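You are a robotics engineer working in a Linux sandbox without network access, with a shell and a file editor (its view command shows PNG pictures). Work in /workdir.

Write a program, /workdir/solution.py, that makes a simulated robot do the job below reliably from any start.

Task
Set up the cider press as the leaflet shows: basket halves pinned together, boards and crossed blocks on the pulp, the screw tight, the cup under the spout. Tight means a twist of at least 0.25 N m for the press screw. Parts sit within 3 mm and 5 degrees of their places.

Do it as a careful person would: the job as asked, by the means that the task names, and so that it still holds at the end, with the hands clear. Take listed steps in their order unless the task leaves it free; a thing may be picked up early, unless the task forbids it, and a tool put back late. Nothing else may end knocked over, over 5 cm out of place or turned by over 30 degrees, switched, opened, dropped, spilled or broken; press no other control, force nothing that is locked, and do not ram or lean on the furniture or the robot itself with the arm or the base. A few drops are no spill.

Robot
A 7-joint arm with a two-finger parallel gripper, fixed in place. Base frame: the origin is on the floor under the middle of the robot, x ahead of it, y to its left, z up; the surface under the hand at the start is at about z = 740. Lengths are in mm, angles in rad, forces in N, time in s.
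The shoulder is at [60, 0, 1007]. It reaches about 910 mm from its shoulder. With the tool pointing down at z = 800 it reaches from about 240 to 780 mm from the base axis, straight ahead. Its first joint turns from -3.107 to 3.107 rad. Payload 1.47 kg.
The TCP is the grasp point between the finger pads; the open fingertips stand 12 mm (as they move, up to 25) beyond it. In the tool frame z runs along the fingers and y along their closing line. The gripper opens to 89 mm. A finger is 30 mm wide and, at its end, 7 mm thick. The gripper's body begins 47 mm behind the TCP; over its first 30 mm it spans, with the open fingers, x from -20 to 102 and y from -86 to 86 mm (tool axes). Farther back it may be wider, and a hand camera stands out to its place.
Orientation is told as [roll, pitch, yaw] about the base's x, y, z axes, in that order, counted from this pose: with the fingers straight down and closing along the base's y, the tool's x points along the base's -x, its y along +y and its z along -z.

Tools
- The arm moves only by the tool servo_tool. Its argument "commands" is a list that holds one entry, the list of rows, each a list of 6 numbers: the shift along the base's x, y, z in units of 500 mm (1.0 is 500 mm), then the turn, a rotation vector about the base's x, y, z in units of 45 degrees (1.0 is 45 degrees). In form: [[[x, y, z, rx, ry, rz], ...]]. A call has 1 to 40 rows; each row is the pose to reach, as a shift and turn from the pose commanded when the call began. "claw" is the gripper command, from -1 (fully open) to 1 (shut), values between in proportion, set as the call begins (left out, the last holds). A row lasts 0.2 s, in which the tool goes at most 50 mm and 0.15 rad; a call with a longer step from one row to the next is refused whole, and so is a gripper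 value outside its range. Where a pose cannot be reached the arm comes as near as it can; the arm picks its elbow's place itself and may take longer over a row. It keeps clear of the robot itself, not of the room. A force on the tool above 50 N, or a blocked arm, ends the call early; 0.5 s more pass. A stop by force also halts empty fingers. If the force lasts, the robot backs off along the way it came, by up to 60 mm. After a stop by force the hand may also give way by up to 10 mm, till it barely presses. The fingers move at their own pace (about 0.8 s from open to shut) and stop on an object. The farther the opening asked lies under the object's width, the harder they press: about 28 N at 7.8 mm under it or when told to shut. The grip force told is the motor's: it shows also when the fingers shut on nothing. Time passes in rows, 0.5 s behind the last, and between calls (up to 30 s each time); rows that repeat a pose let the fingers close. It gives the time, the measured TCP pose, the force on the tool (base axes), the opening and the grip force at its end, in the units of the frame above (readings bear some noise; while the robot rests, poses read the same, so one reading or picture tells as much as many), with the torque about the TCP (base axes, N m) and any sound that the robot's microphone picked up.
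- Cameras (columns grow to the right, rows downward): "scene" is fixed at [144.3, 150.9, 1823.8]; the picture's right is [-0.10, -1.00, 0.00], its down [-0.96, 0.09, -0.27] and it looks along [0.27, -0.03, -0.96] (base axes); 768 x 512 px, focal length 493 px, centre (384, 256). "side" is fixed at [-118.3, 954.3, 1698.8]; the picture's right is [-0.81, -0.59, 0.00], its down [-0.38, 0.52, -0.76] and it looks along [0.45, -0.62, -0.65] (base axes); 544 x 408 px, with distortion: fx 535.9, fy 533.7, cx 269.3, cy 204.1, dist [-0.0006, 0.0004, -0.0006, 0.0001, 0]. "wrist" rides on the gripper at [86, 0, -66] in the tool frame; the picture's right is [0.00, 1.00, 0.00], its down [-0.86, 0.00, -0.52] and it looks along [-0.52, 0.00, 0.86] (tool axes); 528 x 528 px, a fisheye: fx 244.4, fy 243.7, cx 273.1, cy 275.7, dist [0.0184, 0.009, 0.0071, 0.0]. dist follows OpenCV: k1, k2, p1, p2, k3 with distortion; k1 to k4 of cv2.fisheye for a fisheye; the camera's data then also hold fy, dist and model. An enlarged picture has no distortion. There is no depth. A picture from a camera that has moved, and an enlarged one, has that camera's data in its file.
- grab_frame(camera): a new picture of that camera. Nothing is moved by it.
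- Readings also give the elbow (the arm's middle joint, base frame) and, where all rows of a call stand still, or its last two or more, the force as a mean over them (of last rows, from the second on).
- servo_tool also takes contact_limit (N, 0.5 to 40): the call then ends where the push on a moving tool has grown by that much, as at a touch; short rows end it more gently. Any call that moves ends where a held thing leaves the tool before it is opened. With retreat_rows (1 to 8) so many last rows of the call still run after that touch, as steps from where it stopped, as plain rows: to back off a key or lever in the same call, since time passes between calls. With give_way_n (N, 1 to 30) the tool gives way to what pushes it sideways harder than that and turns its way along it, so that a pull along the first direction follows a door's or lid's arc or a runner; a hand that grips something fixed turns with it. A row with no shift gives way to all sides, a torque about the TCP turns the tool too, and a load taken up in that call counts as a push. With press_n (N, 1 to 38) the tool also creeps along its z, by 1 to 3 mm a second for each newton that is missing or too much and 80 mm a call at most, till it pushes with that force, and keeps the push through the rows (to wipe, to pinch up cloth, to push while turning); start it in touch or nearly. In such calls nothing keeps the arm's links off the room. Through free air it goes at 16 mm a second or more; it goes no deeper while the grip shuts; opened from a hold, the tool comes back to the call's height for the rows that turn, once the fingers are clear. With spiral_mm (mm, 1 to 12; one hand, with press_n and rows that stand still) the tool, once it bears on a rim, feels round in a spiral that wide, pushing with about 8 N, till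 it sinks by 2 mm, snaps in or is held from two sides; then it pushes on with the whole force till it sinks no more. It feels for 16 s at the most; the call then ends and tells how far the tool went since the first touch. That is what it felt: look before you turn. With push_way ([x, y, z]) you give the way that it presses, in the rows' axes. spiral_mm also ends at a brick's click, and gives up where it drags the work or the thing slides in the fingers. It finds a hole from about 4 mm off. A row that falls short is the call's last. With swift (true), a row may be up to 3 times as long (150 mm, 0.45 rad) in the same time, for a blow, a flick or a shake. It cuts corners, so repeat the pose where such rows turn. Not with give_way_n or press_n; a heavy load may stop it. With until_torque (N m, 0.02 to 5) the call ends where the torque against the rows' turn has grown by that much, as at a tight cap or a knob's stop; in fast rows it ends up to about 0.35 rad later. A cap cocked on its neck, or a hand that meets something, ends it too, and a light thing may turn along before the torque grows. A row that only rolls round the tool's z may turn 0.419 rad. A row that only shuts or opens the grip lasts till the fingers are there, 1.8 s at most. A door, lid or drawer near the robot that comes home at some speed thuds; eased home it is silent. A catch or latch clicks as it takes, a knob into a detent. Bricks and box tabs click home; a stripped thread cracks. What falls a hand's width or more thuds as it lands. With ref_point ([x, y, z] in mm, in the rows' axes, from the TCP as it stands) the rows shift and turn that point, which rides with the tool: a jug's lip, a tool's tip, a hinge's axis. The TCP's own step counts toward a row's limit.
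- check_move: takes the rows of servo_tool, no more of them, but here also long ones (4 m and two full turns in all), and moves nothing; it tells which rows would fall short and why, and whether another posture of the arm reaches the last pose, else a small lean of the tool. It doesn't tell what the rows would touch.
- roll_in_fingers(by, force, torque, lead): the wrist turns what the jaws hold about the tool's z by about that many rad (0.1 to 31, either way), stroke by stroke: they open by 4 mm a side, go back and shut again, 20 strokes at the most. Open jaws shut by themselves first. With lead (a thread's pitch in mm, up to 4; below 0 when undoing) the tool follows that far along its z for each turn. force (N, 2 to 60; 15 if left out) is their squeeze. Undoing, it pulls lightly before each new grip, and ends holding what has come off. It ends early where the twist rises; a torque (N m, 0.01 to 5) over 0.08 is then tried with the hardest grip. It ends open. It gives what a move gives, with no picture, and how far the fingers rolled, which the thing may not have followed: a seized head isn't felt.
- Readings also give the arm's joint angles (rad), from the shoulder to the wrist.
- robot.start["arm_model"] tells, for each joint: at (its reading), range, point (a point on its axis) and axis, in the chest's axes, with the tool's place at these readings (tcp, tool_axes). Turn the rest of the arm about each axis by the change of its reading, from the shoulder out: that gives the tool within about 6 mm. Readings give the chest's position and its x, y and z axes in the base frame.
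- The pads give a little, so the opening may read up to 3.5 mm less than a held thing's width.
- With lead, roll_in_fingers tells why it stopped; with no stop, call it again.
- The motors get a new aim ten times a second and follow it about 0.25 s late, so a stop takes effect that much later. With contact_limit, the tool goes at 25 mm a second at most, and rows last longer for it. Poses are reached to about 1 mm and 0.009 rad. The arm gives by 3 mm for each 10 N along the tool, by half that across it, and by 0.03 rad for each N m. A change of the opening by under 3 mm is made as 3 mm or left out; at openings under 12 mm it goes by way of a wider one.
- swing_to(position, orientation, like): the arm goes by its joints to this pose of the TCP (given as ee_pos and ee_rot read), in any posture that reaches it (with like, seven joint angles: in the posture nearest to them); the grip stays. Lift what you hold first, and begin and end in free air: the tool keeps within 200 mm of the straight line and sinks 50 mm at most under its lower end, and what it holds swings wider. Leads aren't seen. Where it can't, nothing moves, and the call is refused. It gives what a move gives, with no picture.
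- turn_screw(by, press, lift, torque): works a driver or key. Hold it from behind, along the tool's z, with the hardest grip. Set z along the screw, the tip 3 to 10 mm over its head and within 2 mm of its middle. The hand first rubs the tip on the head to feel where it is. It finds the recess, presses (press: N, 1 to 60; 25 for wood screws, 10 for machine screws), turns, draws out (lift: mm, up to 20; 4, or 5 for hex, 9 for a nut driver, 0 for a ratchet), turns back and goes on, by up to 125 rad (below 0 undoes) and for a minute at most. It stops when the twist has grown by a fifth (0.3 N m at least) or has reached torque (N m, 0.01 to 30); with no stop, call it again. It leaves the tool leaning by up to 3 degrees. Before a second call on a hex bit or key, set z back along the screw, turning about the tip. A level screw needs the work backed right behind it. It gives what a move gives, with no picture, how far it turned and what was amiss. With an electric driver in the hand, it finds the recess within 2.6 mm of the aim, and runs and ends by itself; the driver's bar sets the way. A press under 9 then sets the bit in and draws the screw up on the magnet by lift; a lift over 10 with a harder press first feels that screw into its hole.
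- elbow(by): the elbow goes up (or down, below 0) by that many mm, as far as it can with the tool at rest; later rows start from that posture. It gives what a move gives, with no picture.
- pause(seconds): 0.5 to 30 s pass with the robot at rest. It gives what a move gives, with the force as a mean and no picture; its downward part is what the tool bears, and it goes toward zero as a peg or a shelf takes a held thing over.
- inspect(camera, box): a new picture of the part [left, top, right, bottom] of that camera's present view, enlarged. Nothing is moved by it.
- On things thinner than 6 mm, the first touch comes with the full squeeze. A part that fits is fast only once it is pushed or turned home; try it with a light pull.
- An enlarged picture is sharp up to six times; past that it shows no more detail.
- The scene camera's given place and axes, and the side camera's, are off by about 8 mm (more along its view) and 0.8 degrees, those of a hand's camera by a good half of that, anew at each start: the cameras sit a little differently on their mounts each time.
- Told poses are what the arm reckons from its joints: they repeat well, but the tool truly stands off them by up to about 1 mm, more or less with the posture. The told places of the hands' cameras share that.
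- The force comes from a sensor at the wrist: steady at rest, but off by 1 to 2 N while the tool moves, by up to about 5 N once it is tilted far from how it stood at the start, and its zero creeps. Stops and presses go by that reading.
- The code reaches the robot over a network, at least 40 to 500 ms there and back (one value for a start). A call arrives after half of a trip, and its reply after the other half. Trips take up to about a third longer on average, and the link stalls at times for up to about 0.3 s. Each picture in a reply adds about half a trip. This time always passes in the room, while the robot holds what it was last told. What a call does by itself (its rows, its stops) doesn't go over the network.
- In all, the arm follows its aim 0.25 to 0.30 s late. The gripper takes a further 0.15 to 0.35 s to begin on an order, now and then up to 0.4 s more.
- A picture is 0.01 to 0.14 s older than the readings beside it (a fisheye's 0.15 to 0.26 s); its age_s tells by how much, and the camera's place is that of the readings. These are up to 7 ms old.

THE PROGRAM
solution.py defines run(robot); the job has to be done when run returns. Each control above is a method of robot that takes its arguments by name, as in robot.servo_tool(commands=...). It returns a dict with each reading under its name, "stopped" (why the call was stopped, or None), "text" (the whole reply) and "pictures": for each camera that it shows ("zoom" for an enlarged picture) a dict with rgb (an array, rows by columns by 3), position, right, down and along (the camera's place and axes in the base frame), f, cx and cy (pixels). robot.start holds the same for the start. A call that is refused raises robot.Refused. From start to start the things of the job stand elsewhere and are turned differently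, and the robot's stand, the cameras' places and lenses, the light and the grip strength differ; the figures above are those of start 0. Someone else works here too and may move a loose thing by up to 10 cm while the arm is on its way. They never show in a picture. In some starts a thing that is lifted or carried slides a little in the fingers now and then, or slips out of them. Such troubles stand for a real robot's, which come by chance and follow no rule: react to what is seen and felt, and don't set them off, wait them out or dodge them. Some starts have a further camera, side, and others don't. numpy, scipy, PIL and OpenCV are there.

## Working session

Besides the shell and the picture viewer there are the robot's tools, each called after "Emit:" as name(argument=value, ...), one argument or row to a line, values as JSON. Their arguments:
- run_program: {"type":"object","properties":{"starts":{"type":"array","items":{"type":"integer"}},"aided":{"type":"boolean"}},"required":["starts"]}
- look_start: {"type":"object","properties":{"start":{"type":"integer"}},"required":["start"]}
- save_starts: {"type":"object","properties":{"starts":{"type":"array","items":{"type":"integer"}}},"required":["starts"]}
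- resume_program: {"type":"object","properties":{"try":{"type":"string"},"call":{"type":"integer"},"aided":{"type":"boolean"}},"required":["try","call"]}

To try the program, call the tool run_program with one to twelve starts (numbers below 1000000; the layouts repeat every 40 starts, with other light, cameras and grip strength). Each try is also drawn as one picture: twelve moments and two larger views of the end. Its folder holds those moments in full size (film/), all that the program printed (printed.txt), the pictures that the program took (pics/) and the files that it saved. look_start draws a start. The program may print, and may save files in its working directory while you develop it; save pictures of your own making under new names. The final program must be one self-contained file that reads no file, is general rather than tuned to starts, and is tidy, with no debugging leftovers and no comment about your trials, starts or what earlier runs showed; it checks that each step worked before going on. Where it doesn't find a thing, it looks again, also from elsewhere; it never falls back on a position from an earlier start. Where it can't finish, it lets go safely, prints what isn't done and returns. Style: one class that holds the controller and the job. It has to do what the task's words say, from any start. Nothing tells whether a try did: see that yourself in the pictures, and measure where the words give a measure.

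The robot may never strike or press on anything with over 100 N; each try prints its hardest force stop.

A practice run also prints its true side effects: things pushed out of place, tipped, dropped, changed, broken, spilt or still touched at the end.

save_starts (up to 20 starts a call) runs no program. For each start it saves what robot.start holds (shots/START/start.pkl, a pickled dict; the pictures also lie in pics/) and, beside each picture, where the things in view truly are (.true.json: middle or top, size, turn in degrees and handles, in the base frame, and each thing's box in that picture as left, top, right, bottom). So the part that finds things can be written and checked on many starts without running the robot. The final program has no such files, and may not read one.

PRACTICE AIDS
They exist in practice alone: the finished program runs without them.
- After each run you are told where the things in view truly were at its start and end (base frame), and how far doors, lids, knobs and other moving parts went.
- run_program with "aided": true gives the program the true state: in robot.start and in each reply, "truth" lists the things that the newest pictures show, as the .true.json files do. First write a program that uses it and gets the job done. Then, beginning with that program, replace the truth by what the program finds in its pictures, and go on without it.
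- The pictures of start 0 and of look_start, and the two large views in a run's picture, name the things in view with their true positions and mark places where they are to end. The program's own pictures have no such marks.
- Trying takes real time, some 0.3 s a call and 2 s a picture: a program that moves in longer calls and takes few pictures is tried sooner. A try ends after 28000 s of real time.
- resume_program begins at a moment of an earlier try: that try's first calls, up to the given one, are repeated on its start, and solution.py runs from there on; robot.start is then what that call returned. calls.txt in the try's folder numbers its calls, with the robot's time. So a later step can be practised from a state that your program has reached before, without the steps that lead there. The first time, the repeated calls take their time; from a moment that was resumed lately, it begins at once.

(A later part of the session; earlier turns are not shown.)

Emit:
run_program(
  starts=[27,32,39,12,14,25],
  aided=true,
)

```text
start 27: the program ran to its end; ended at 521 s after 338 calls; force stops 0; side effects: none; picture: runs/024_start27/film.png
truly, at the start (base frame, mm): press stand middle [470.0, 531.0, 824.0], turned -42.0 degrees; basket half middle [318.0, 787.0, 795.0], turned 105.0 degrees; pressing board middle [165.0, 684.0, 753.0], turned 115.0 degrees; basket half middle [689.0, 457.0, 795.0], turned -122.0 degrees; pressing board middle [712.0, 252.0, 753.0], turned 76.0 degrees; pressing block middle [312.0, 396.0, 750.0], turned 78.0 degrees; pressing block middle [247.0, 484.0, 750.0], turned -161.0 degrees; pressing block middle [164.0, 559.0, 750.0], turned 32.0 degrees; pressing block middle [65.0, 629.0, 750.0], turned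 7.0 degrees; thrust disc middle [574.0, 306.0, 749.0], turned -32.0 degrees; locking pin middle [415.0, 278.0, 782.0], turned -46.0 degrees; locking pin middle [453.0, 238.0, 782.0], turned -46.0 degrees; juice cup middle [272.0, 577.0, 766.0], turned 71.0 degrees; press screw middle [593.0, 117.0, 758.0], turned 108.0 degrees; short green log middle [32.0, 718.0, 750.0], turned 45.0 degrees; short plain log middle [-3.0, 753.0, 750.0], turned 45.0 degrees
truly, at the end (base frame, mm): press stand middle [474.0, 535.0, 824.0], turned -42.0 degrees; basket half middle [294.0, 846.0, 795.0], turned 116.0 degrees; pressing board middle [165.0, 684.0, 753.0], turned 115.0 degrees; basket half middle [519.0, 584.0, 879.0], turned -42.0 degrees; pressing board middle [712.0, 252.0, 753.0], turned 76.0 degrees; pressing block middle [619.0, 199.0, 750.0], turned 45.0 degrees; pressing block middle [660.0, 340.0, 750.0], turned 0.0 degrees; pressing block middle [164.0, 559.0, 750.0], turned 32.0 degrees; pressing block middle [65.0, 629.0, 750.0], turned 7.0 degrees; thrust disc middle [574.0, 306.0, 749.0], turned -32.0 degrees; locking pin middle [415.0, 278.0, 782.0], turned -46.0 degrees; locking pin middle [453.0, 238.0, 782.0], turned -46.0 degrees; juice cup middle [272.0, 577.0, 766.0], turned 71.0 degrees; press screw middle [593.0, 117.0, 758.0], turned 108.0 degrees; pin rack middle [460.0, 231.0, 760.0], turned -46.0 degrees
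Stopped, because no grip was found for the basket half. Not done: basket half, pin, pin, board, board, block, block, block, block, disc, screw, cup, tightening the screw.

start 32: the program ran to its end; ended at 1134 s after 426 calls; force stops 0; side effects: none; picture: runs/024_start32/film.png
truly, at the start (base frame, mm): press stand middle [560.0, 123.0, 824.0], turned 90.0 degrees; basket half middle [643.0, 378.0, 795.0], turned -81.0 degrees; pressing board middle [535.0, 396.0, 753.0], turned -86.0 degrees; basket half middle [685.0, -139.0, 795.0], turned 75.0 degrees; pressing board middle [502.0, -210.0, 753.0], turned -27.0 degrees; pressing block middle [375.0, 446.0, 750.0], turned -151.0 degrees; pressing block middle [338.0, 162.0, 750.0], turned -65.0 degrees; pressing block middle [335.0, 253.0, 750.0], turned 65.0 degrees; pressing block middle [299.0, 360.0, 750.0], turned 16.0 degrees; thrust disc middle [350.0, -314.0, 749.0], turned -127.0 degrees; locking pin middle [367.0, -41.0, 782.0], turned -106.0 degrees; locking pin middle [352.0, -94.0, 782.0], turned -106.0 degrees; juice cup middle [359.0, 58.0, 766.0], turned -89.0 degrees; press screw middle [333.0, -161.0, 801.0], turned -106.0 degrees; pin rack middle [349.0, -104.0, 760.0], turned -106.0 degrees
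truly, at the end (base frame, mm): press stand middle [560.0, 123.0, 824.0], turned 89.0 degrees; basket half middle [568.0, 124.0, 879.0], turned -89.0 degrees; pressing board middle [561.0, 123.0, 912.0], turned -91.0 degrees; basket half middle [491.0, 123.0, 879.0], turned 91.0 degrees; pressing board middle [497.0, 124.0, 912.0], turned 89.0 degrees; pressing block middle [529.0, 98.0, 935.0], turned 90.0 degrees; pressing block middle [503.0, 124.0, 955.0], turned -1.0 degrees; pressing block middle [555.0, 123.0, 955.0], turned 180.0 degrees; pressing block middle [529.0, 150.0, 935.0], turned -91.0 degrees; thrust disc middle [529.0, 124.0, 974.0], turned 173.0 degrees; locking pin middle [530.0, 41.0, 924.0], turned -91.0 degrees; locking pin middle [529.0, 206.0, 924.0], turned 91.0 degrees; juice cup middle [359.0, 58.0, 766.0], turned -89.0 degrees; press screw middle [530.0, 123.0, 950.0], turned -100.0 degrees; pin rack middle [349.0, -104.0, 760.0], turned -106.0 degrees
Stopped, because no grip was found for the cup. Not done: cup.

start 39: the program ran to its end; ended at 1019 s after 518 calls; force stops 0; side effects: none; picture: runs/024_start39/film.png
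truly, at the start (base frame, mm): press stand middle [472.0, 78.0, 824.0], turned -92.0 degrees; basket half middle [535.0, 301.0, 795.0], turned -86.0 degrees; pressing board middle [433.0, 423.0, 753.0], turned -75.0 degrees; basket half middle [723.0, -145.0, 795.0], turned 43.0 degrees; pressing board middle [546.0, -220.0, 753.0], turned 80.0 degrees; pressing block middle [275.0, 199.0, 750.0], turned -137.0 degrees; pressing block middle [319.0, 314.0, 750.0], turned -100.0 degrees; pressing block middle [305.0, 393.0, 750.0], turned -80.0 degrees; pressing block middle [316.0, 480.0, 750.0], turned -66.0 degrees; thrust disc middle [437.0, -139.0, 749.0], turned 108.0 degrees; locking pin middle [303.0, -120.0, 782.0], turned -100.0 degrees; locking pin middle [294.0, -174.0, 782.0], turned -100.0 degrees; juice cup middle [406.0, 246.0, 766.0], turned 15.0 degrees; press screw middle [284.0, 65.0, 765.0], turned 13.0 degrees; pin rack middle [292.0, -184.0, 760.0], turned -100.0 degrees
truly, at the end (base frame, mm): press stand middle [472.0, 78.0, 824.0], turned -92.0 degrees; basket half middle [465.0, 79.0, 879.0], turned 88.0 degrees; pressing board middle [471.0, 79.0, 912.0], turned 88.0 degrees; basket half middle [541.0, 75.0, 879.0], turned -91.0 degrees; pressing board middle [534.0, 76.0, 912.0], turned -92.0 degrees; pressing block middle [529.0, 76.0, 955.0], turned 178.0 degrees; pressing block middle [476.0, 77.0, 955.0], turned 178.0 degrees; pressing block middle [502.0, 51.0, 935.0], turned -93.0 degrees; pressing block middle [504.0, 102.0, 935.0], turned -92.0 degrees; thrust disc middle [503.0, 77.0, 974.0], turned 48.0 degrees; locking pin middle [505.0, 160.0, 924.0], turned -93.0 degrees; locking pin middle [500.0, -6.0, 924.0],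 turned -93.0 degrees; juice cup middle [367.0, 82.0, 782.0], turned 166.0 degrees; press screw middle [502.0, 77.0, 950.0], turned -102.0 degrees; pin rack middle [292.0, -184.0, 760.0], turned -100.0 degrees
The cider press is set up.

start 12: the program ran to its end; ended at 830 s after 503 calls; force stops 4, the hardest at 50 N; side effects: none; picture: runs/024_start12/film.png
truly, at the start (base frame, mm): press stand middle [437.0, 507.0, 824.0], turned -51.0 degrees; basket half middle [306.0, 806.0, 795.0], turned -61.0 degrees; pressing board middle [199.0, 718.0, 753.0], turned 115.0 degrees; basket half middle [730.0, 449.0, 795.0], turned -163.0 degrees; pressing board middle [653.0, 220.0, 753.0], turned 20.0 degrees; pressing block middle [254.0, 368.0, 750.0], turned 55.0 degrees; pressing block middle [162.0, 502.0, 750.0], turned 44.0 degrees; pressing block middle [131.0, 586.0, 750.0], turned -48.0 degrees; pressing block middle [100.0, 642.0, 750.0], turned -11.0 degrees; thrust disc middle [532.0, 310.0, 749.0], turned -123.0 degrees; locking pin middle [455.0, 232.0, 782.0], turned -48.0 degrees; locking pin middle [493.0, 192.0, 782.0], turned -48.0 degrees; juice cup middle [227.0, 554.0, 766.0], turned -24.0 degrees; press screw middle [540.0, 140.0, 801.0], turned -48.0 degrees; pin rack middle [499.0, 184.0, 760.0], turned -48.0 degrees
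truly, at the end (base frame, mm): press stand middle [450.0, 517.0, 824.0], turned -51.0 degrees; basket half middle [503.0, 561.0, 879.0], turned -51.0 degrees; pressing board middle [449.0, 516.0, 912.0], turned 129.0 degrees; basket half middle [444.0, 512.0, 879.0], turned 129.0 degrees; pressing board middle [498.0, 556.0, 912.0], turned -51.0 degrees; pressing block middle [457.0, 557.0, 935.0], turned 129.0 degrees; pressing block middle [494.0, 554.0, 955.0], turned 39.0 degrees; pressing block middle [457.0, 522.0, 955.0], turned 47.0 degrees; pressing block middle [490.0, 516.0, 935.0], turned -51.0 degrees; thrust disc middle [475.0, 537.0, 974.0], turned 128.0 degrees; locking pin middle [525.0, 472.0, 924.0], turned -51.0 degrees; locking pin middle [421.0, 600.0, 924.0], turned -50.0 degrees; juice cup middle [227.0, 554.0, 766.0], turned -24.0 degrees; press screw middle [473.0, 536.0, 962.0], turned -110.0 degrees
Stopped, because the arm was stopped on its way. Not done: cup, tightening the screw.

start 14: the program ran to its end; ended at 1226 s after 603 calls; force stops 0; side effects: none; picture: runs/024_start14/film.png
truly, at the start (base frame, mm): press stand middle [427.0, 400.0, 824.0], turned -46.0 degrees; basket half middle [303.0, 690.0, 795.0], turned -63.0 degrees; pressing board middle [171.0, 602.0, 753.0], turned -43.0 degrees; basket half middle [682.0, 279.0, 795.0], turned -35.0 degrees; pressing board middle [655.0, 113.0, 753.0], turned -101.0 degrees; pressing block middle [10.0, 470.0, 750.0], turned 36.0 degrees; pressing block middle [66.0, 568.0, 750.0], turned -78.0 degrees; pressing block middle [186.0, 464.0, 750.0], turned -151.0 degrees; pressing block middle [208.0, 330.0, 750.0], turned -178.0 degrees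; thrust disc middle [549.0, 206.0, 749.0], turned -59.0 degrees; locking pin middle [409.0, 143.0, 782.0], turned -38.0 degrees; locking pin middle [452.0, 109.0, 782.0], turned -38.0 degrees; juice cup middle [281.0, 489.0, 766.0], turned 166.0 degrees; press screw middle [311.0, 162.0, 751.0], turned -174.0 degrees; pin rack middle [460.0, 102.0, 760.0], turned -38.0 degrees
truly, at the end (base frame, mm): press stand middle [427.0, 400.0, 824.0], turned -46.0 degrees; basket half middle [477.0, 447.0, 879.0], turned -46.0 degrees; pressing board middle [426.0, 399.0, 912.0], turned 134.0 degrees; basket half middle [422.0, 394.0, 879.0], turned 134.0 degrees; pressing board middle [471.0, 442.0, 912.0], turned -46.0 degrees; pressing block middle [467.0, 439.0, 955.0], turned -136.0 degrees; pressing block middle [467.0, 402.0, 935.0], turned 134.0 degrees; pressing block middle [430.0, 440.0, 935.0], turned 134.0 degrees; pressing block middle [429.0, 402.0, 955.0], turned 44.0 degrees; thrust disc middle [449.0, 421.0, 974.0], turned 74.0 degrees; locking pin middle [392.0, 480.0, 924.0], turned -46.0 degrees; locking pin middle [507.0, 361.0, 924.0], turned -46.0 degrees; juice cup middle [352.0, 327.0, 782.0], turned 149.0 degrees; press screw middle [448.0, 420.0, 950.0], turned 105.0 degrees; pin rack middle [460.0, 102.0, 760.0], turned -38.0 degrees
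The cider press is set up.

start 25: the program ran to its end; ended at 1033 s after 451 calls; force stops 0; side effects: none; picture: runs/024_start25/film.png
truly, at the start (base frame, mm): press stand middle [536.0, 196.0, 824.0], turned -85.0 degrees; basket half middle [574.0, 518.0, 795.0], turned -92.0 degrees; pressing board middle [446.0, 496.0, 753.0], turned -172.0 degrees; basket half middle [830.0, -25.0, 795.0], turned 55.0 degrees; pressing board middle [570.0, -89.0, 753.0], turned -92.0 degrees; pressing block middle [325.0, 199.0, 750.0], turned 54.0 degrees; pressing block middle [395.0, 426.0, 750.0], turned -92.0 degrees; pressing block middle [520.0, 397.0, 750.0], turned 94.0 degrees; pressing block middle [358.0, 583.0, 750.0], turned 99.0 degrees; thrust disc middle [475.0, -30.0, 749.0], turned -87.0 degrees; locking pin middle [363.0, -1.0, 782.0], turned -103.0 degrees; locking pin middle [350.0, -54.0, 782.0], turned -103.0 degrees; juice cup middle [331.0, 340.0, 766.0], turned -55.0 degrees; press screw middle [334.0, -122.0, 801.0], turned -103.0 degrees; short green log middle [380.0, 635.0, 750.0], turned 0.0 degrees
truly, at the end (base frame, mm): press stand middle [536.0, 196.0, 824.0], turned -85.0 degrees; basket half middle [604.0, 201.0, 879.0], turned -84.0 degrees; pressing board middle [597.0, 201.0, 912.0], turned -85.0 degrees; basket half middle [528.0, 193.0, 879.0], turned 96.0 degrees; pressing board middle [533.0, 195.0, 912.0], turned 95.0 degrees; pressing block middle [540.0, 196.0, 955.0], turned -175.0 degrees; pressing block middle [563.0, 224.0, 935.0], turned -85.0 degrees; pressing block middle [592.0, 200.0, 955.0], turned -175.0 degrees; pressing block middle [568.0, 172.0, 935.0], turned 94.0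 degrees; thrust disc middle [566.0, 197.0, 974.0], turned -167.0 degrees; locking pin middle [575.0, 115.0, 924.0], turned -85.0 degrees; locking pin middle [556.0, 280.0, 924.0], turned 93.0 degrees; juice cup middle [432.0, 186.0, 782.0], turned 96.0 degrees; press screw middle [566.0, 198.0, 950.0], turned -152.0 degrees; pin rack middle [348.0, -64.0, 760.0], turned -103.0 degrees
The cider press is set up.
```

```bash
cd /workdir; wc -l src/*.py; ls dev; ls runs 2>/dev/null | tail -5; ls
```

```text
    75 src/1_geo.py
   246 src/2_shapes.py
   287 src/3_vision.py
   219 src/4_parts.py
  1046 src/5_job.py
  1873 total
base0.py
build.sh
cam.py
drop.py
dropset.py
ed.py
embed.py
final.py
fix0.npy
hook.py
inject.py
lib.py
log.sh
meas.py
montage.py
pfit.py
plansim.py
show.py
stats.py
truth.py
tv.py
world.py
worlds.pkl
024_start14
024_start25
024_start27
024_start32
024_start39
dev
pics
runs
shots
solution.py
src
start0
```

```bash
cd /workdir; cat src/5_job.py
```

```text
# ---------------------------------------------------------------- the robot and the job

class CiderPress:
    def __init__(self, robot):
        self.robot, start = robot, robot.start
        model, chest = start["arm_model"], np.array(start["chest position"])
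        self.model = Record(
            at=np.array(model["at"]), limits=np.array(model["range"]), points=model["point"] + chest,
            axes=unit(np.array(model["axis"])),
            tool=pose_of(Rotation.from_matrix(np.transpose(model["tool_axes"])).as_matrix(), model["tcp"] + chest))
        self.base = self.model.points[0]
        self.open_air = np.array([440, 150, BENCH_Z])
        self.tool = np.eye(4)
        self.held = None
        self.note(start)
        self.opening = self.gap
        self.lens = view_of(start["pictures"]["wrist"])
        self.correction = np.eye(4)
        self.stand = None
        self.things = []
        self.earlier = {}
        self.last_seen = None
        self.work_area = None
        self.in_the_way = []
        self.nearer = None
        self.failed_grips = []
        self.moves = 0
        self.steps = leaflet_steps()
        self.tight = False
        self.furniture = [obstacle(box(-2000, 2000, -2000, 2000, -50, 0, step=2000), shift(z=BENCH_Z)),
                          obstacle(drum(49, 0, 310), shift(*self.base[:2], BENCH_Z))]

    # ------------------------------------------------------------ the arm's geometry

    def forward(self, joints):
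        """Tool poses for rows of joint angles, with a point on each joint's axis and that axis."""
        chain, points, axes = np.tile(np.eye(4), (len(joints), 1, 1)), [], []
        for angles, point, axis in zip((joints - self.model.at).T, self.model.points, self.model.axes):
            points.append(chain[:, :3] @ [*point, 1])
            axes.append(chain[:, :3, :3] @ axis)
            link = np.tile(np.eye(4), (len(joints), 1, 1))
            link[:, :3, :3] = Rotation.from_rotvec(angles[:, None] * axis).as_matrix()
            link[:, :3, 3] = point - link[:, :3, :3] @ point
            chain = chain @ link
        return chain @ self.model.tool, np.stack(points, axis=1), np.stack(axes, axis=1)

    def inverse(self, tools):
        """Joint angles with the elbow up for each tool pose, and how awkward they are (inf: out of reach)."""
        tools = np.array(tools)
        wrist = tools[:, :3, 3] - 200 * tools[:, :3, 2] - self.base
        bearing = np.arctan2(wrist[:, 1], wrist[:, 0])
        yaw = np.arctan2(-tools[:, 1, 0] - tools[:, 0, 1], tools[:, 1, 1] - tools[:, 0, 0])
        joints = np.outer(bearing, [1, 0, 0, 0, 0, 0, 1]) + [0, 0.2, 0, 1.9, 0, 1.05, pi]
        joints[:, 6] -= yaw
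        low, high = self.model.limits.T + [[0.1], [-0.1]]
        low[2:], high[2:] = [0, 0.62, -2.4, 0.1, -9], [0, 3.1, 2.4, 2.9, 19]
        for _ in range(22):
            reached, points, axes = self.forward(joints)
            angles = Rotation.from_matrix(tools[:, :3, :3] @ reached[:, :3, :3].transpose(0, 2, 1)).as_rotvec()
            miss = np.c_[tools[:, :3, 3] - reached[:, :3, 3], 300 * angles]
            slopes = np.dstack([np.cross(axes, reached[:, None, :3, 3] - points), 300 * axes])
            slopes[:, 2] = 0
            step = np.linalg.solve(slopes @ slopes.transpose(0, 2, 1) + 30 * np.eye(7), slopes @ miss[..., None])
            joints = np.clip(joints + step[..., 0] / np.maximum(1, np.abs(step).max(axis=1) / 0.5), low, high)
        joints[:, 6] = (joints[:, 6] + pi) % (2 * pi) - pi
        roll = np.abs(joints[:, 6])
        strain = (2 * ramp(roll, 2.2, 2.85) ** 2 + ramp(joints[:, 3], 1.0, 0.6) ** 2
                  + ramp(joints[:, 3], 2.8, 3.1) ** 2 + ramp(joints[:, 5], 0.6, 0.1) ** 2
                  + ramp(np.abs(joints[:, 4]), 0.8, 2.0) ** 2)
        return joints, np.where((norm(miss, axis=1) < 0.5) & (roll < 2.85), strain, np.inf)

    def within_reach(self, tool):
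        """The nearest pose that the arm reaches easily, going from that one toward the middle of its range."""
        outward = (tool[:3, 3] - self.base) * [1, 1, 0]
        way = (400 - norm(outward)) * unit(outward)
        tools = [shift(*share * way) @ tool for share in np.linspace(0, 1, 12)]
        joints, _ = self.inverse(tools)
        misses = norm(self.forward(joints)[0] - tools, axis=(1, 2))
        return tools[np.argmax((misses < 0.5) & (joints[:, 3] > 0.78) & (joints[:, 3] < 2.85))]

    def obstacles(self, without=None):
        things = [self.stand, *self.things] if self.stand else []
        return self.furniture + [obstacle(SHAPES[t.kind], t.pose) for t in things
                                 if t is not without and t is not self.held]

    def room(self, joints, gap, obstacles, load=()):
        """How far hand, arm and load stay from each obstacle (columns) in each posture (rows), up to 40 mm."""
        tools, axles, _ = self.forward(joints)
        hand = hand_shape(round(gap))
        carried = np.vstack([hand.points, np.reshape(load, (-1, 3)), [[0, 0, -190], [0, 0, -250]]])
        forearm = axles[:, 3:4] + np.linspace(0, 1, 6)[:, None] * (axles[:, 4:5] - axles[:, 3:4])
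        points = np.hstack([carried @ tools[:, :3, :3].transpose(0, 2, 1) + tools[:, None, :3, 3], forearm])
        margins = np.r_[hand.margins, np.zeros(len(load)), 55, 60, np.full(6, 75)]
        room = np.full((len(joints), len(obstacles)), 40.0)
        points = points.astype(np.float32)
        squares = (points ** 2).sum(axis=2)
        for column, body in enumerate(obstacles):
            distances = squares - points @ np.float32(2 * body.middle) + np.float32(body.middle @ body.middle)
            rows, near = np.nonzero(distances < np.float32(body.radius + margins + 40) ** 2)
            for first in range(0, len(rows), 20000):
                r, n = rows[first:first + 20000], near[first:first + 20000]
                np.minimum.at(room[:, column], r, depth_outside(points[r, n], body.solids) - margins[n])
        return room

    # ------------------------------------------------------------ moving

    def note(self, reply):
        """Takes in the readings of a reply. They are noisy, so a tool pose that agrees with them is kept."""
        self.joints, self.gap = np.array(reply["joint angles"]), reply["finger_gap"]
        self.force = np.array(reply["ft_force"])
        read = pose_of(Rotation.from_euler("xyz", reply["ee_rot"]).as_matrix(), reply["ee_pos"]) @ TOOL_DOWN
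        way, angle = apart(read, self.tool)
        if reply["stopped"] or way > 1.5 or angle > 0.008:
            self.tool = read
        if self.held:
            self.held.pose = self.tool @ self.held.in_hand
        return reply

    def follow(self, poses, **options):
        """Runs the tool through the poses, one a row. Tells whether it got through without a stop."""
        for first in range(0, len(poses), 40):
            chunk = poses[first:first + 40]
            rows = [[*(p[:3, 3] - self.tool[:3, 3]) / 500, *untwist(p @ inv(self.tool))[3:] / (pi / 4)] for p in chunk]
            self.tool = chunk[-1]
            reply = self.note(self.robot.servo_tool(commands=[np.round(rows, 6).tolist()], **options))
            if reply["stopped"] or apart(self.tool, chunk[-1])[0] > 4: dbg("   stop", str(reply["stopped"])[:50], "of", len(rows), six(inv(chunk[-1]) @ self.tool), self.force)  #D
            if self.held and (self.gap < self.held.grip_gap - 4 or "left the tool" in str(reply["stopped"])):
                lost, self.held = self.held, None
                self.forget([lost])
                self.last_seen = None
                raise Setback(f"the {lost.kind} has slipped out")
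            if reply["stopped"]:
                return False
        return apart(self.tool, poses[-1])[0] < 8

    def line(self, goal, step=20.0, **options):
        return self.follow(paced([self.tool, goal], step) + [goal], **options)

    def set_opening(self, opening):
        if abs(opening - self.opening) > 1:
            self.opening = opening
            self.follow([self.tool] * 4, claw=float(np.clip(1 - (opening + 0.4) / 44.6, -1, 1)))

    def stops_above(self, tool, height, inward):
        """The poses by which the tool rises straight to that height, and then moves that far in from the walls."""
        stops = [tool]
        if tool[2, 3] < height:
            top = self.within_reach(shift(z=height - tool[2, 3]) @ tool)
            stops += [between(tool, top, share) for share in (0.25, 0.5, 0.75, 1)]
        if inward:
            way = (self.open_air - stops[-1][:3, 3]) * [1, 1, 0]
            stops.append(self.within_reach(shift(*unit(way) * min(inward, norm(way))) @ stops[-1]))
        return stops

    def route(self, goal):
        """Tool poses of a way to the goal, by the joints and over whatever lies between."""
        load = apply(self.held.in_hand, outline_of(SHAPES[self.held.kind], 1e4 * X)[::3, :3]) if self.held else ()
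        obstacles, routes = self.obstacles(), []
        heights = BENCH_Z + np.array([0, 170, 230, 290, 350, 410, 470])[int(norm((goal - self.tool)[:2, 3]) > 110):]
        for height, inward in sorted(product(heights, (0, 120, 300)), key=lambda way: way[0] + 0.9 * way[1]):
            out, back = (self.stops_above(tool, height, inward) for tool in (self.tool, goal))
            joints, _ = self.inverse(out + back[::-1])
            joints[:len(out), 6] = np.unwrap([self.joints[6], *joints[:len(out), 6]])[1:]
            joints[len(out):, 6] = np.unwrap(joints[:len(out) - 1:-1, 6])[::-1]
            if np.abs(joints[1:, 6]).max() > 3.05:
                continue
            path = np.vstack([np.linspace(a, b, int(norm((b - a) * [30, 25, 0, 20, 12, 12, 6])) + 1, endpoint=False)
                              for a, b in zip(joints, joints[1:])] + [joints[-1]])
            tools = self.forward(path)[0]
            room = self.room(path, self.gap, obstacles, load)
            wanted = np.minimum(*[room[k] + 0.15 * norm(tools[:, :3, 3] - tools[k, :3, 3], axis=1)[:, None]
                                  for k in (0, -1)])
            spare = (room - np.minimum(wanted, 28)).min()
            if room.min() >= min(3, room[0].min() - 1, room[-1].min() - 1):
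                routes.append((spare - 0.01 * (height + inward), [self.tool, *tools[1:-1], goal], room.min(axis=1)))
                if spare > -4:
                    break
        if not routes:
            raise Setback("no free way for the arm")
        if spare < -4 or inward: dbg("   route", height, inward, round(max(r[0] for r in routes)), len(path))  #D
        return max(routes, key=lambda route: route[0])[1:]

    def travel(self, goal):
        tools, room = self.route(goal)
        airy = np.flatnonzero(room[1:-1] > 39) + 1
        legs = [tools]
        if abs(self.joints[2]) > 0.3 and len(airy) and not self.held:
            legs = [tools[:airy[0] + 1], tools[airy[0]:]]
        for leg in legs:
            if leg is not legs[0]:
                self.swing(leg[0])
            if not self.follow(paced(leg, 35 if self.held else 48) + leg[-1:]):
                raise Setback("the arm was stopped on its way")
        if abs(self.joints[2]) > 0.6: dbg("   joints", self.joints - self.inverse([goal])[0][0])  #D

    def swing(self, goal):
        """Brings the elbow back up, which drifts aside in the course of the rows."""
        angles = Rotation.from_matrix((goal @ TOOL_DOWN)[:3, :3]).as_euler("xyz")
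        try:
            self.note(self.robot.swing_to(position=goal[:3, 3].tolist(), orientation=angles.tolist(),
                                          like=self.inverse([goal])[0][0].tolist()))
        except self.robot.Refused:
            dbg("   swing refused")  #D
            pass

    # ------------------------------------------------------------ looking

    def frame_around(self, points):
        """The part of the hand camera's picture that holds the points."""
        self.lens.pose = self.tool @ CAMERA_MOUNT @ self.correction
        pixels = project(self.lens, points)
        return np.clip([pixels.min(axis=0) - 14, pixels.max(axis=0) + 14], 95, 445).astype(int)

    def picture(self, corners=None):
        """A view from the hand camera, enlarged to the corners where they are given."""
        if corners is None:
            view = view_of(self.robot.grab_frame(camera="wrist")["pictures"]["wrist"], self.correction)
            self.lens.grey = view.grey
        else:
            reply = self.robot.inspect(camera="wrist", box=np.ravel(corners).tolist())
            view = view_of(reply["pictures"]["zoom"], self.correction)
            view.grey = self.lens.grey
        self.tool = view.told @ inv(CAMERA_MOUNT)
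        hand = hand_shape(round(self.gap))
        view.hand = [planes @ inv(self.tool) for planes in hand.solids]
        view.hand_corners = [apply(self.tool, corners) for corners in hand.boxes]
        keep(self, view)  #D
        return view

    def look_at(self, points):
        """A view from the hand camera, enlarged around the points."""
        corners = self.frame_around(points)
        return self.picture(corners if np.diff(corners, axis=0).min() > 25 else None)

    def look(self, *things):
        return self.look_at(np.vstack([extent(thing) for thing in things]))

    def close_ups(self, view, thing):
        """The enlarged tiles of the view just taken that show the thing."""
        first, last = np.searchsorted(TILE_EDGES[1:-1], self.frame_around(extent(thing)) + [[10], [-10]])
        cells = list(product(*map(range, first, last + 1)))
        for cell in cells:
            if cell not in view.tiles:
                view.tiles[cell] = self.picture([TILE_EDGES[list(cell)] - 2, TILE_EDGES[np.add(cell, 1)] + 2])
        return [view.tiles[cell] for cell in cells]

    def vantage(self, point, yaw, slant, distance):
        """A tool pose whose camera looks at the point; yaw counts from the point's bearing, slant from the plumb.

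        Where the hand has no room there, it is moved toward the open air over the bench.
        """
        bearing = np.arctan2(*(point - self.base)[1::-1])
        camera = shift(*point) @ turn((bearing + yaw) * Z) @ turn(-slant * Y) @ TOOL_DOWN @ turn(pi / 2 * Z)
        wanted = camera @ shift(z=-distance) @ inv(CAMERA_MOUNT)
        for share in np.linspace(0, 1, 11):
            tool = self.within_reach(shift(*share * (self.open_air + 430 * Z - wanted[:3, 3])) @ wanted)
            if self.room(self.inverse([tool])[0], 88, self.obstacles()).min() > 25:
                break
        return tool

    def solids(self, near, without=()):
        """The solids of the things around a pose, which may hide what stands there."""
        return [planes @ inv(t.pose) for t in [self.stand, *self.things]
                if not among(t, without) and apart(t.pose, near)[0] < 330 for planes in SHAPES[t.kind].solids]

    def best_fit(self, form, starts, views, **options):
        return max((fit(form, pose, views, **options) for pose in starts), key=lambda found: found.quality,
< truncated lines 269-764 >
...take_costs(thing, grips_of(thing), obstacles + self.built_up(thing.kind), 10).min() > 6

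    def plan_ahead(self):
        """Decides whether the stand has to come nearer, and which parts have to be moved before the work begins."""
        inward = (self.base - self.stand.pose[:3, 3]) * [1, 1, 0]
        self.in_the_way = [t for t in self.things if t.kind in dict(self.steps[2:]) and self.walled_in(t)]
        if norm(inward) > UPRIGHT_REACH:
            self.nearer = Record(kind="stand", pose=shift(*46 * unit(inward)) @ self.stand.pose)
            self.in_the_way += [t for t in self.things if t.kind not in ("rack", "pin") and clearance(t, self.nearer) < 14]

    def draw_stand_in(self):
        """Draws the stand a little nearer by the rim of its tray, so that an upright hand can reach the screw."""
        way, self.nearer = shift(*(self.nearer.pose - self.stand.pose)[:3, 3]), None
        toward = np.arctan2(*(way[:3, 3] @ self.stand.pose[:3, :3])[1::-1])
        grips = [self.stand.pose @ grip.tool for a in toward + radians([-20, 20, -35, 35])
                 for grip in pinches([100 * np.cos(a), 100 * np.sin(a), 92], a + pi / 2, 4, 87, [0], plays=[10])]
        costs = self.grip_costs(np.arange(len(grips)) // 4, [[shift(z=40) @ grip, grip] for grip in grips],
                                [16] * len(grips), self.obstacles(), len(grips))
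        grip = grips[np.argmin(costs)]
        self.set_opening(16)
        self.travel(shift(z=40) @ grip)
        self.check_stand(self.picture())
        if self.line(grip, 8, contact_limit=6):
            self.set_opening(-1)
            self.line(way @ grip, 4, contact_limit=40)
            dbg("   drawn", self.force, self.gap)  #D
            self.stand.pose = shift(*(self.tool - grip)[:2, 3]) @ self.stand.pose
            self.set_opening(16)
        self.line(shift(z=40) @ self.tool, 10)
        self.review()

    def take(self, plan):
        thing, grip, nudging = plan.thing, plan.grip, plan.spot and plan.spot.thing is plan.thing
        self.set_opening(grip.opening)
        above, was = thing.pose @ grip.tool @ shift(z=-70), thing.pose
        if not nudging:
            self.travel(self.within_reach(shift(z=max(0, BENCH_Z + 165 - above[2, 3])) @ above))
            if not self.check_loose(self.picture(), was[:3, 3], 220) or displacement(thing, was) > 8:
                raise Setback(f"something has been moved near the {thing.kind}")
        self.travel(thing.pose @ grip.tool @ shift(z=-70))
        for back in (35, 0):
            if self.track(thing, self.look(thing), 5) > 8:
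                raise Setback(f"the {thing.kind} has been moved")
            if not self.line(thing.pose @ grip.tool @ shift(z=-back), 8, contact_limit=6):
                raise Setback(f"the fingers met something on their way to the {thing.kind}")
        if nudging:
            self.track(thing, self.look(thing), 3)
            plan.target = thing.pose @ inv(was) @ plan.target
        self.set_opening(-1)
        if abs(self.gap - grip.width + 1.5) > 4.5:
            raise Setback(f"the fingers missed the {thing.kind}")
        view = self.look(thing)
        self.track(thing, view, 6, 1.0 if toppled(thing) else 0.02)
        ways = plan.ways if nudging else self.way_out(thing)
        thing.way_back = Record(thing=thing, grip=grip, target=thing.pose, ways=ways[::-1], spot=None)
        self.held, thing.grip_gap, thing.in_hand = thing, self.gap, inv(self.tool) @ thing.pose
        thing.bias = inv(self.fit_in_hand(view, thing.pose).pose) @ thing.pose
        dbg("   bias", self.gap, six(thing.in_hand @ thing.bias @ inv(thing.in_hand)), err(thing), hand_err(self, thing.pose, True))  #D
        if nudging:
            plan.spot.thing = None
        if not self.carry([shift(*way) @ thing.pose for way in ways], 10, 15):
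            raise Setback(f"the {thing.kind} did not come up")

    def carry(self, poses, step, limit):
        """Takes the held thing through these poses, as far as it gets without a touch."""
        tools = [self.tool, *[pose @ inv(self.held.in_hand) for pose in poses]]
        return self.follow(paced(tools, step) + tools[-1:], contact_limit=limit)

    def lower(self, plan, attempt):
        """Brings the held thing in along its way and down onto its place."""
        aside = SEARCH[attempt] @ self.stand.pose[:3, :3].T
        poses = [shift(*way + aside) @ plan.target for way in [*plan.ways, -0.8 * Z]]
        second = min(1, len(plan.ways) - 1)
        self.carry(poses[second:second + 1], 8, 5)
        self.track_held()
        self.carry(poses[second:], 3, 4)

    def insert_pin(self, plan, attempt):
        """Leans the pin, so that the prong under the camera goes in first and draws its eye to the right distance.

        Once it is down, the pin is moved to its very place within the play of the eyes.
        """
        target, near, pin = plan.target, prong_side(plan.grip), plan.thing
        self.carry([shift(z=max(0, 36 + (target - pin.pose)[2, 3])) @ pin.pose, target @ shift(0, -26 * near, 40)], 8, 5)
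        self.track_held()
        view = self.look_at(apply(target, list(product((-22, 22), (-34, 34), (-31, 22)))))
        eyes = []
        for half in (spot.thing for spot in self.spots("basket half")):
            eye = min(EYES, key=lambda eye: norm(apply(half.pose, eye) - target[:3, 3]))
            found = fit(SHAPES[half.kind], half.pose, [view], self.solids(half.pose, [half]), AT_JOINT, 3,
                        shift(*apply(half.pose, eye)))
            dbg("   half", round(found.edges, 2), round(found.colour, 2), found.count, apply(found.pose, eye) - apply(half.pose, eye))  #D
            eyes.append(apply(inv(target) @ (found.pose if found.quality > 0.4 else half.pose), eye))
        back, front = sorted(eyes, key=lambda eye: eye[1])
        plan.target = target @ shift(*(back + front)[:2] / 2) @ turn(np.arctan2(*(front - back)[:2] * [-1, 1]) * Z)
        half_span = norm(front - back) / 2
        dbg("   eyes", back, front)  #D
        target = plan.target @ shift(*SEARCH[attempt] * 0.8)

        def prong(side, height, lean):
            return target @ shift(0, side * half_span, height) @ turn(-near * lean * X) @ shift(0, -side * 12, 24)

        if self.carry([prong(near, 12, PIN_LEAN), prong(near, 6, PIN_LEAN)], 8, 4) and \
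                self.carry([prong(near, -2, PIN_LEAN), prong(-near, 24 * np.sin(PIN_LEAN) - 2, PIN_LEAN),
                            prong(-near, -2, 0), prong(-near, -5, 0)], 1.5, 4):
            self.carry([prong(-near, -25.5, 0) @ shift(y=near * np.clip(half_span - 12, -0.5, 0.5))], 3, 6)
        if (pin.pose - target)[2, 3] < 2:
            plan.target = self.place_for(pin, plan.spot)
            self.carry([shift(z=(pin.pose - plan.target)[2, 3] + 0.8) @ plan.target], 1, 6)

    def put(self, plan):
        """Sets the held thing down at its target, and lets go once it is down."""
        thing, start = plan.thing, shift(*plan.ways[0]) @ plan.target
        if displacement(thing, start) > 20:
            self.travel(start @ inv(thing.in_hand))
            self.track_held()
            if plan.spot:
                self.check_stand(self.picture())
        for attempt in range(len(SEARCH)):
            (self.insert_pin if plan.spot and thing.kind == "pin" else self.lower)(plan, attempt)
            self.track_held()
            short = (thing.pose - plan.target)[2, 3]
            dbg("   short", round(short, 1), self.force, err(thing))  #D
            if short < (4.5 if thing.kind == "screw" else 3) and displacement(thing, plan.target) < 9:
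                break
        else:
            raise Setback(f"the {thing.kind} did not go down into its place")
        self.release(plan.grip.opening - 3)
        thing.pose = pose_of(plan.target[:3, :3], [*thing.pose[:2, 3], plan.target[2, 3]])
        if plan.spot:
            plan.spot.thing = thing
            plan.spot.tries += 1
        self.line(shift(z=45) @ self.tool if plan.spot else self.tool @ shift(z=-60), 10)

    def release(self, opening):
        self.held = None
        self.set_opening(opening)

    def carry_out(self, plan):
        dbg("grip", plan.thing.kind, six(plan.grip.tool @ TOOL_DOWN), plan.grip.opening, plan.cost, "to", six(plan.spot.pose if plan.spot else plan.target), "NUDGE %.1f" % displacement(plan.thing, plan.target) if len(plan.ways) == 1 and plan.thing.kind != "pin" else "")  #D
        self.moves += 1
        if self.moves > 60:
            raise Setback("the parts have been moved too often")
        self.failed_grips.append((plan.thing.kind, plan.grip.tool))
        self.take(plan)
        self.put(plan)
        self.failed_grips.pop()
        if plan.spot:
            self.review()
        else:
            self.track(plan.thing, self.look(plan.thing))

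    def tip_height(self, screw):
        """Measures how high the tip of the screw stands on the press."""
        self.track_turned(screw, self.look(screw))
        return (screw.pose - self.stand.pose)[2, 3]

    def track_turned(self, screw, view):
        """Fits the screw on the axis of the press, whatever its height and its turn."""
        starts = [self.stand.pose @ shift(z=z) @ turn(k * pi / 12 * Z) for z in (149, 155, 162) for k in range(4)]
        found = self.best_fit(SHAPES["screw"], starts, [view], others=self.solids(screw.pose, [screw]),
                              play=np.array([0.5, 0.5, 5, 5e-5, 5e-5, 0.3]), reach=3)
        dbg("   screw", found.quality, six(inv(self.stand.pose) @ found.pose), err(Record(kind="screw", pose=found.pose)))  #D
        if found.quality < 0.45:
            raise Setback("the screw does not stand in the nut")
        screw.pose = found.pose

    def tighten(self, screw):
        """Turns the screw down by its knob until it is tight."""
        grips = [self.stand.pose @ shift(z=106 + fingertip(54)) @ spin @ TOOL_DOWN for spin in spins(24)]
        joints, strain = self.inverse([shift(z=162) @ grip for grip in grips])
        grip = grips[np.argmin(strain + np.abs(joints[:, 6]))]
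        self.set_opening(68)
        self.travel(shift(z=195) @ grip)
        if not self.line(shift(z=self.tip_height(screw)) @ grip, 8, contact_limit=5):
            raise Setback("the fingers met something on their way to the knob")
        for _ in range(4):
            reply = self.note(self.robot.roll_in_fingers(by=31, force=20, torque=0.5, lead=3))
            dbg("   roll", reply["stopped"], reply["fingers rolled"], reply["ee_pos"])  #D
            self.opening = self.gap
            if reply["stopped"]:
                break
        self.line(shift(z=40) @ self.tool, 10)
        self.tight = "torque" in str(reply["stopped"]) and self.tip_height(screw) < TIGHT_TIP + 4
        if not self.tight:
            raise Setback("the screw did not come tight")
        self.review()

    def let_go(self):
        """Lowers the held thing until it touches, and opens the hand."""
        thing = self.held
        self.carry([shift(z=BENCH_Z - 2 - extent(thing)[:, 2].min()) @ thing.pose], 5, 4)
        self.release(self.gap + 10)
        self.forget([thing])

    def back_off(self):
        """Frees the hand after a setback: puts what it holds back where it was taken, and draws back."""
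        if self.held:
            try:
                self.carry([shift(z=20) @ self.held.pose], 8, 10)
                self.put(self.held.way_back)
                return
            except Setback:
                if self.held:
                    self.let_go()
        self.set_opening(min(88, max(self.opening, self.gap + 8 * (self.opening < 0))))
        self.line(self.tool @ shift(z=-35), 8, contact_limit=10)

    def begun(self):
        """The number of the last step that has been begun."""
        return max([k for k, (_, spots) in enumerate(self.steps) if any(spot.thing for spot in spots)], default=0)

    def next_step(self):
        """Does the next thing that the leaflet asks for. Tells whether there was any."""
        checkpoint(self)  #D
        while self.in_the_way:
            thing = self.in_the_way.pop()
            if among(thing, self.things) and np.isfinite((plan := self.stopover(thing)).cost):
                self.carry_out(plan)
        if self.nearer:
            self.draw_stand_in()
        for step, (kind, spots) in enumerate(self.steps):
            for spot, thing in product(spots, self.loose(kind)):
                if not spot.thing and displacement(thing, self.place_for(thing, spot)) < 12 and \
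                        apart(thing.pose, self.place_for(thing, spot))[1] < 0.2 and thing.pose[2, 2] > 0.997:
                    spot.thing = thing
            for spot in spots:
                if (spot.thing and step >= self.begun() and kind not in ("pin", "screw") and spot.tries < 4
                        and displacement(spot.thing, self.place_for(spot.thing, spot)) > TOLERANCE
                        and np.isfinite((plan := self.nudge(spot)).cost)):
                    self.carry_out(plan)
                    return True
            if free := [spot for spot in spots if not spot.thing]:
                self.carry_out(self.choose(kind, free))
                return True
            if kind == "screw" and not self.tight:
                self.tighten(spots[0].thing)
                return True
        return False

    def recover(self, again):
        """Gets the hand free and finds out anew where everything is; after another setback, in another order."""
        self.back_off()
        if self.work_area is not None:
            self.set_opening(88)
            self.find_missing(None if again else self.last_seen)
            self.review()

    def undone(self):
        """What the leaflet still asks for."""
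        names = [kind for kind, spots in self.steps for spot in spots if not spot.thing]
        return names + ["tightening the screw"] * (not self.tight)

    def run(self):
        setbacks, trouble = Counter(), None
        while setbacks[len(self.undone())] < 6:
            try:
                if trouble:
                    self.recover(setbacks[len(self.undone())] % 2 == 0)
                if self.work_area is None:
                    self.survey()
                while self.next_step():
                    pass
                print("The cider press is set up.")
                return
            except (Setback, self.robot.Refused) as setback:
                dbg("SETBACK", setback)  #D
                trouble = setback
                setbacks[len(self.undone())] += 2 if "not found" in str(trouble) else 1
        self.give_up(trouble)

    def give_up(self, trouble):
        for step in (self.back_off, lambda: self.travel(self.vantage(self.open_air, pi, 0, 480))):
            try:
                step()
            except (Setback, self.robot.Refused):
                pass
        print(f"Stopped, because {trouble}. Not done: {', '.join(self.undone())}.")


def run(robot):
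    debug_run(robot); return  #D
    CiderPress(robot).run()
```

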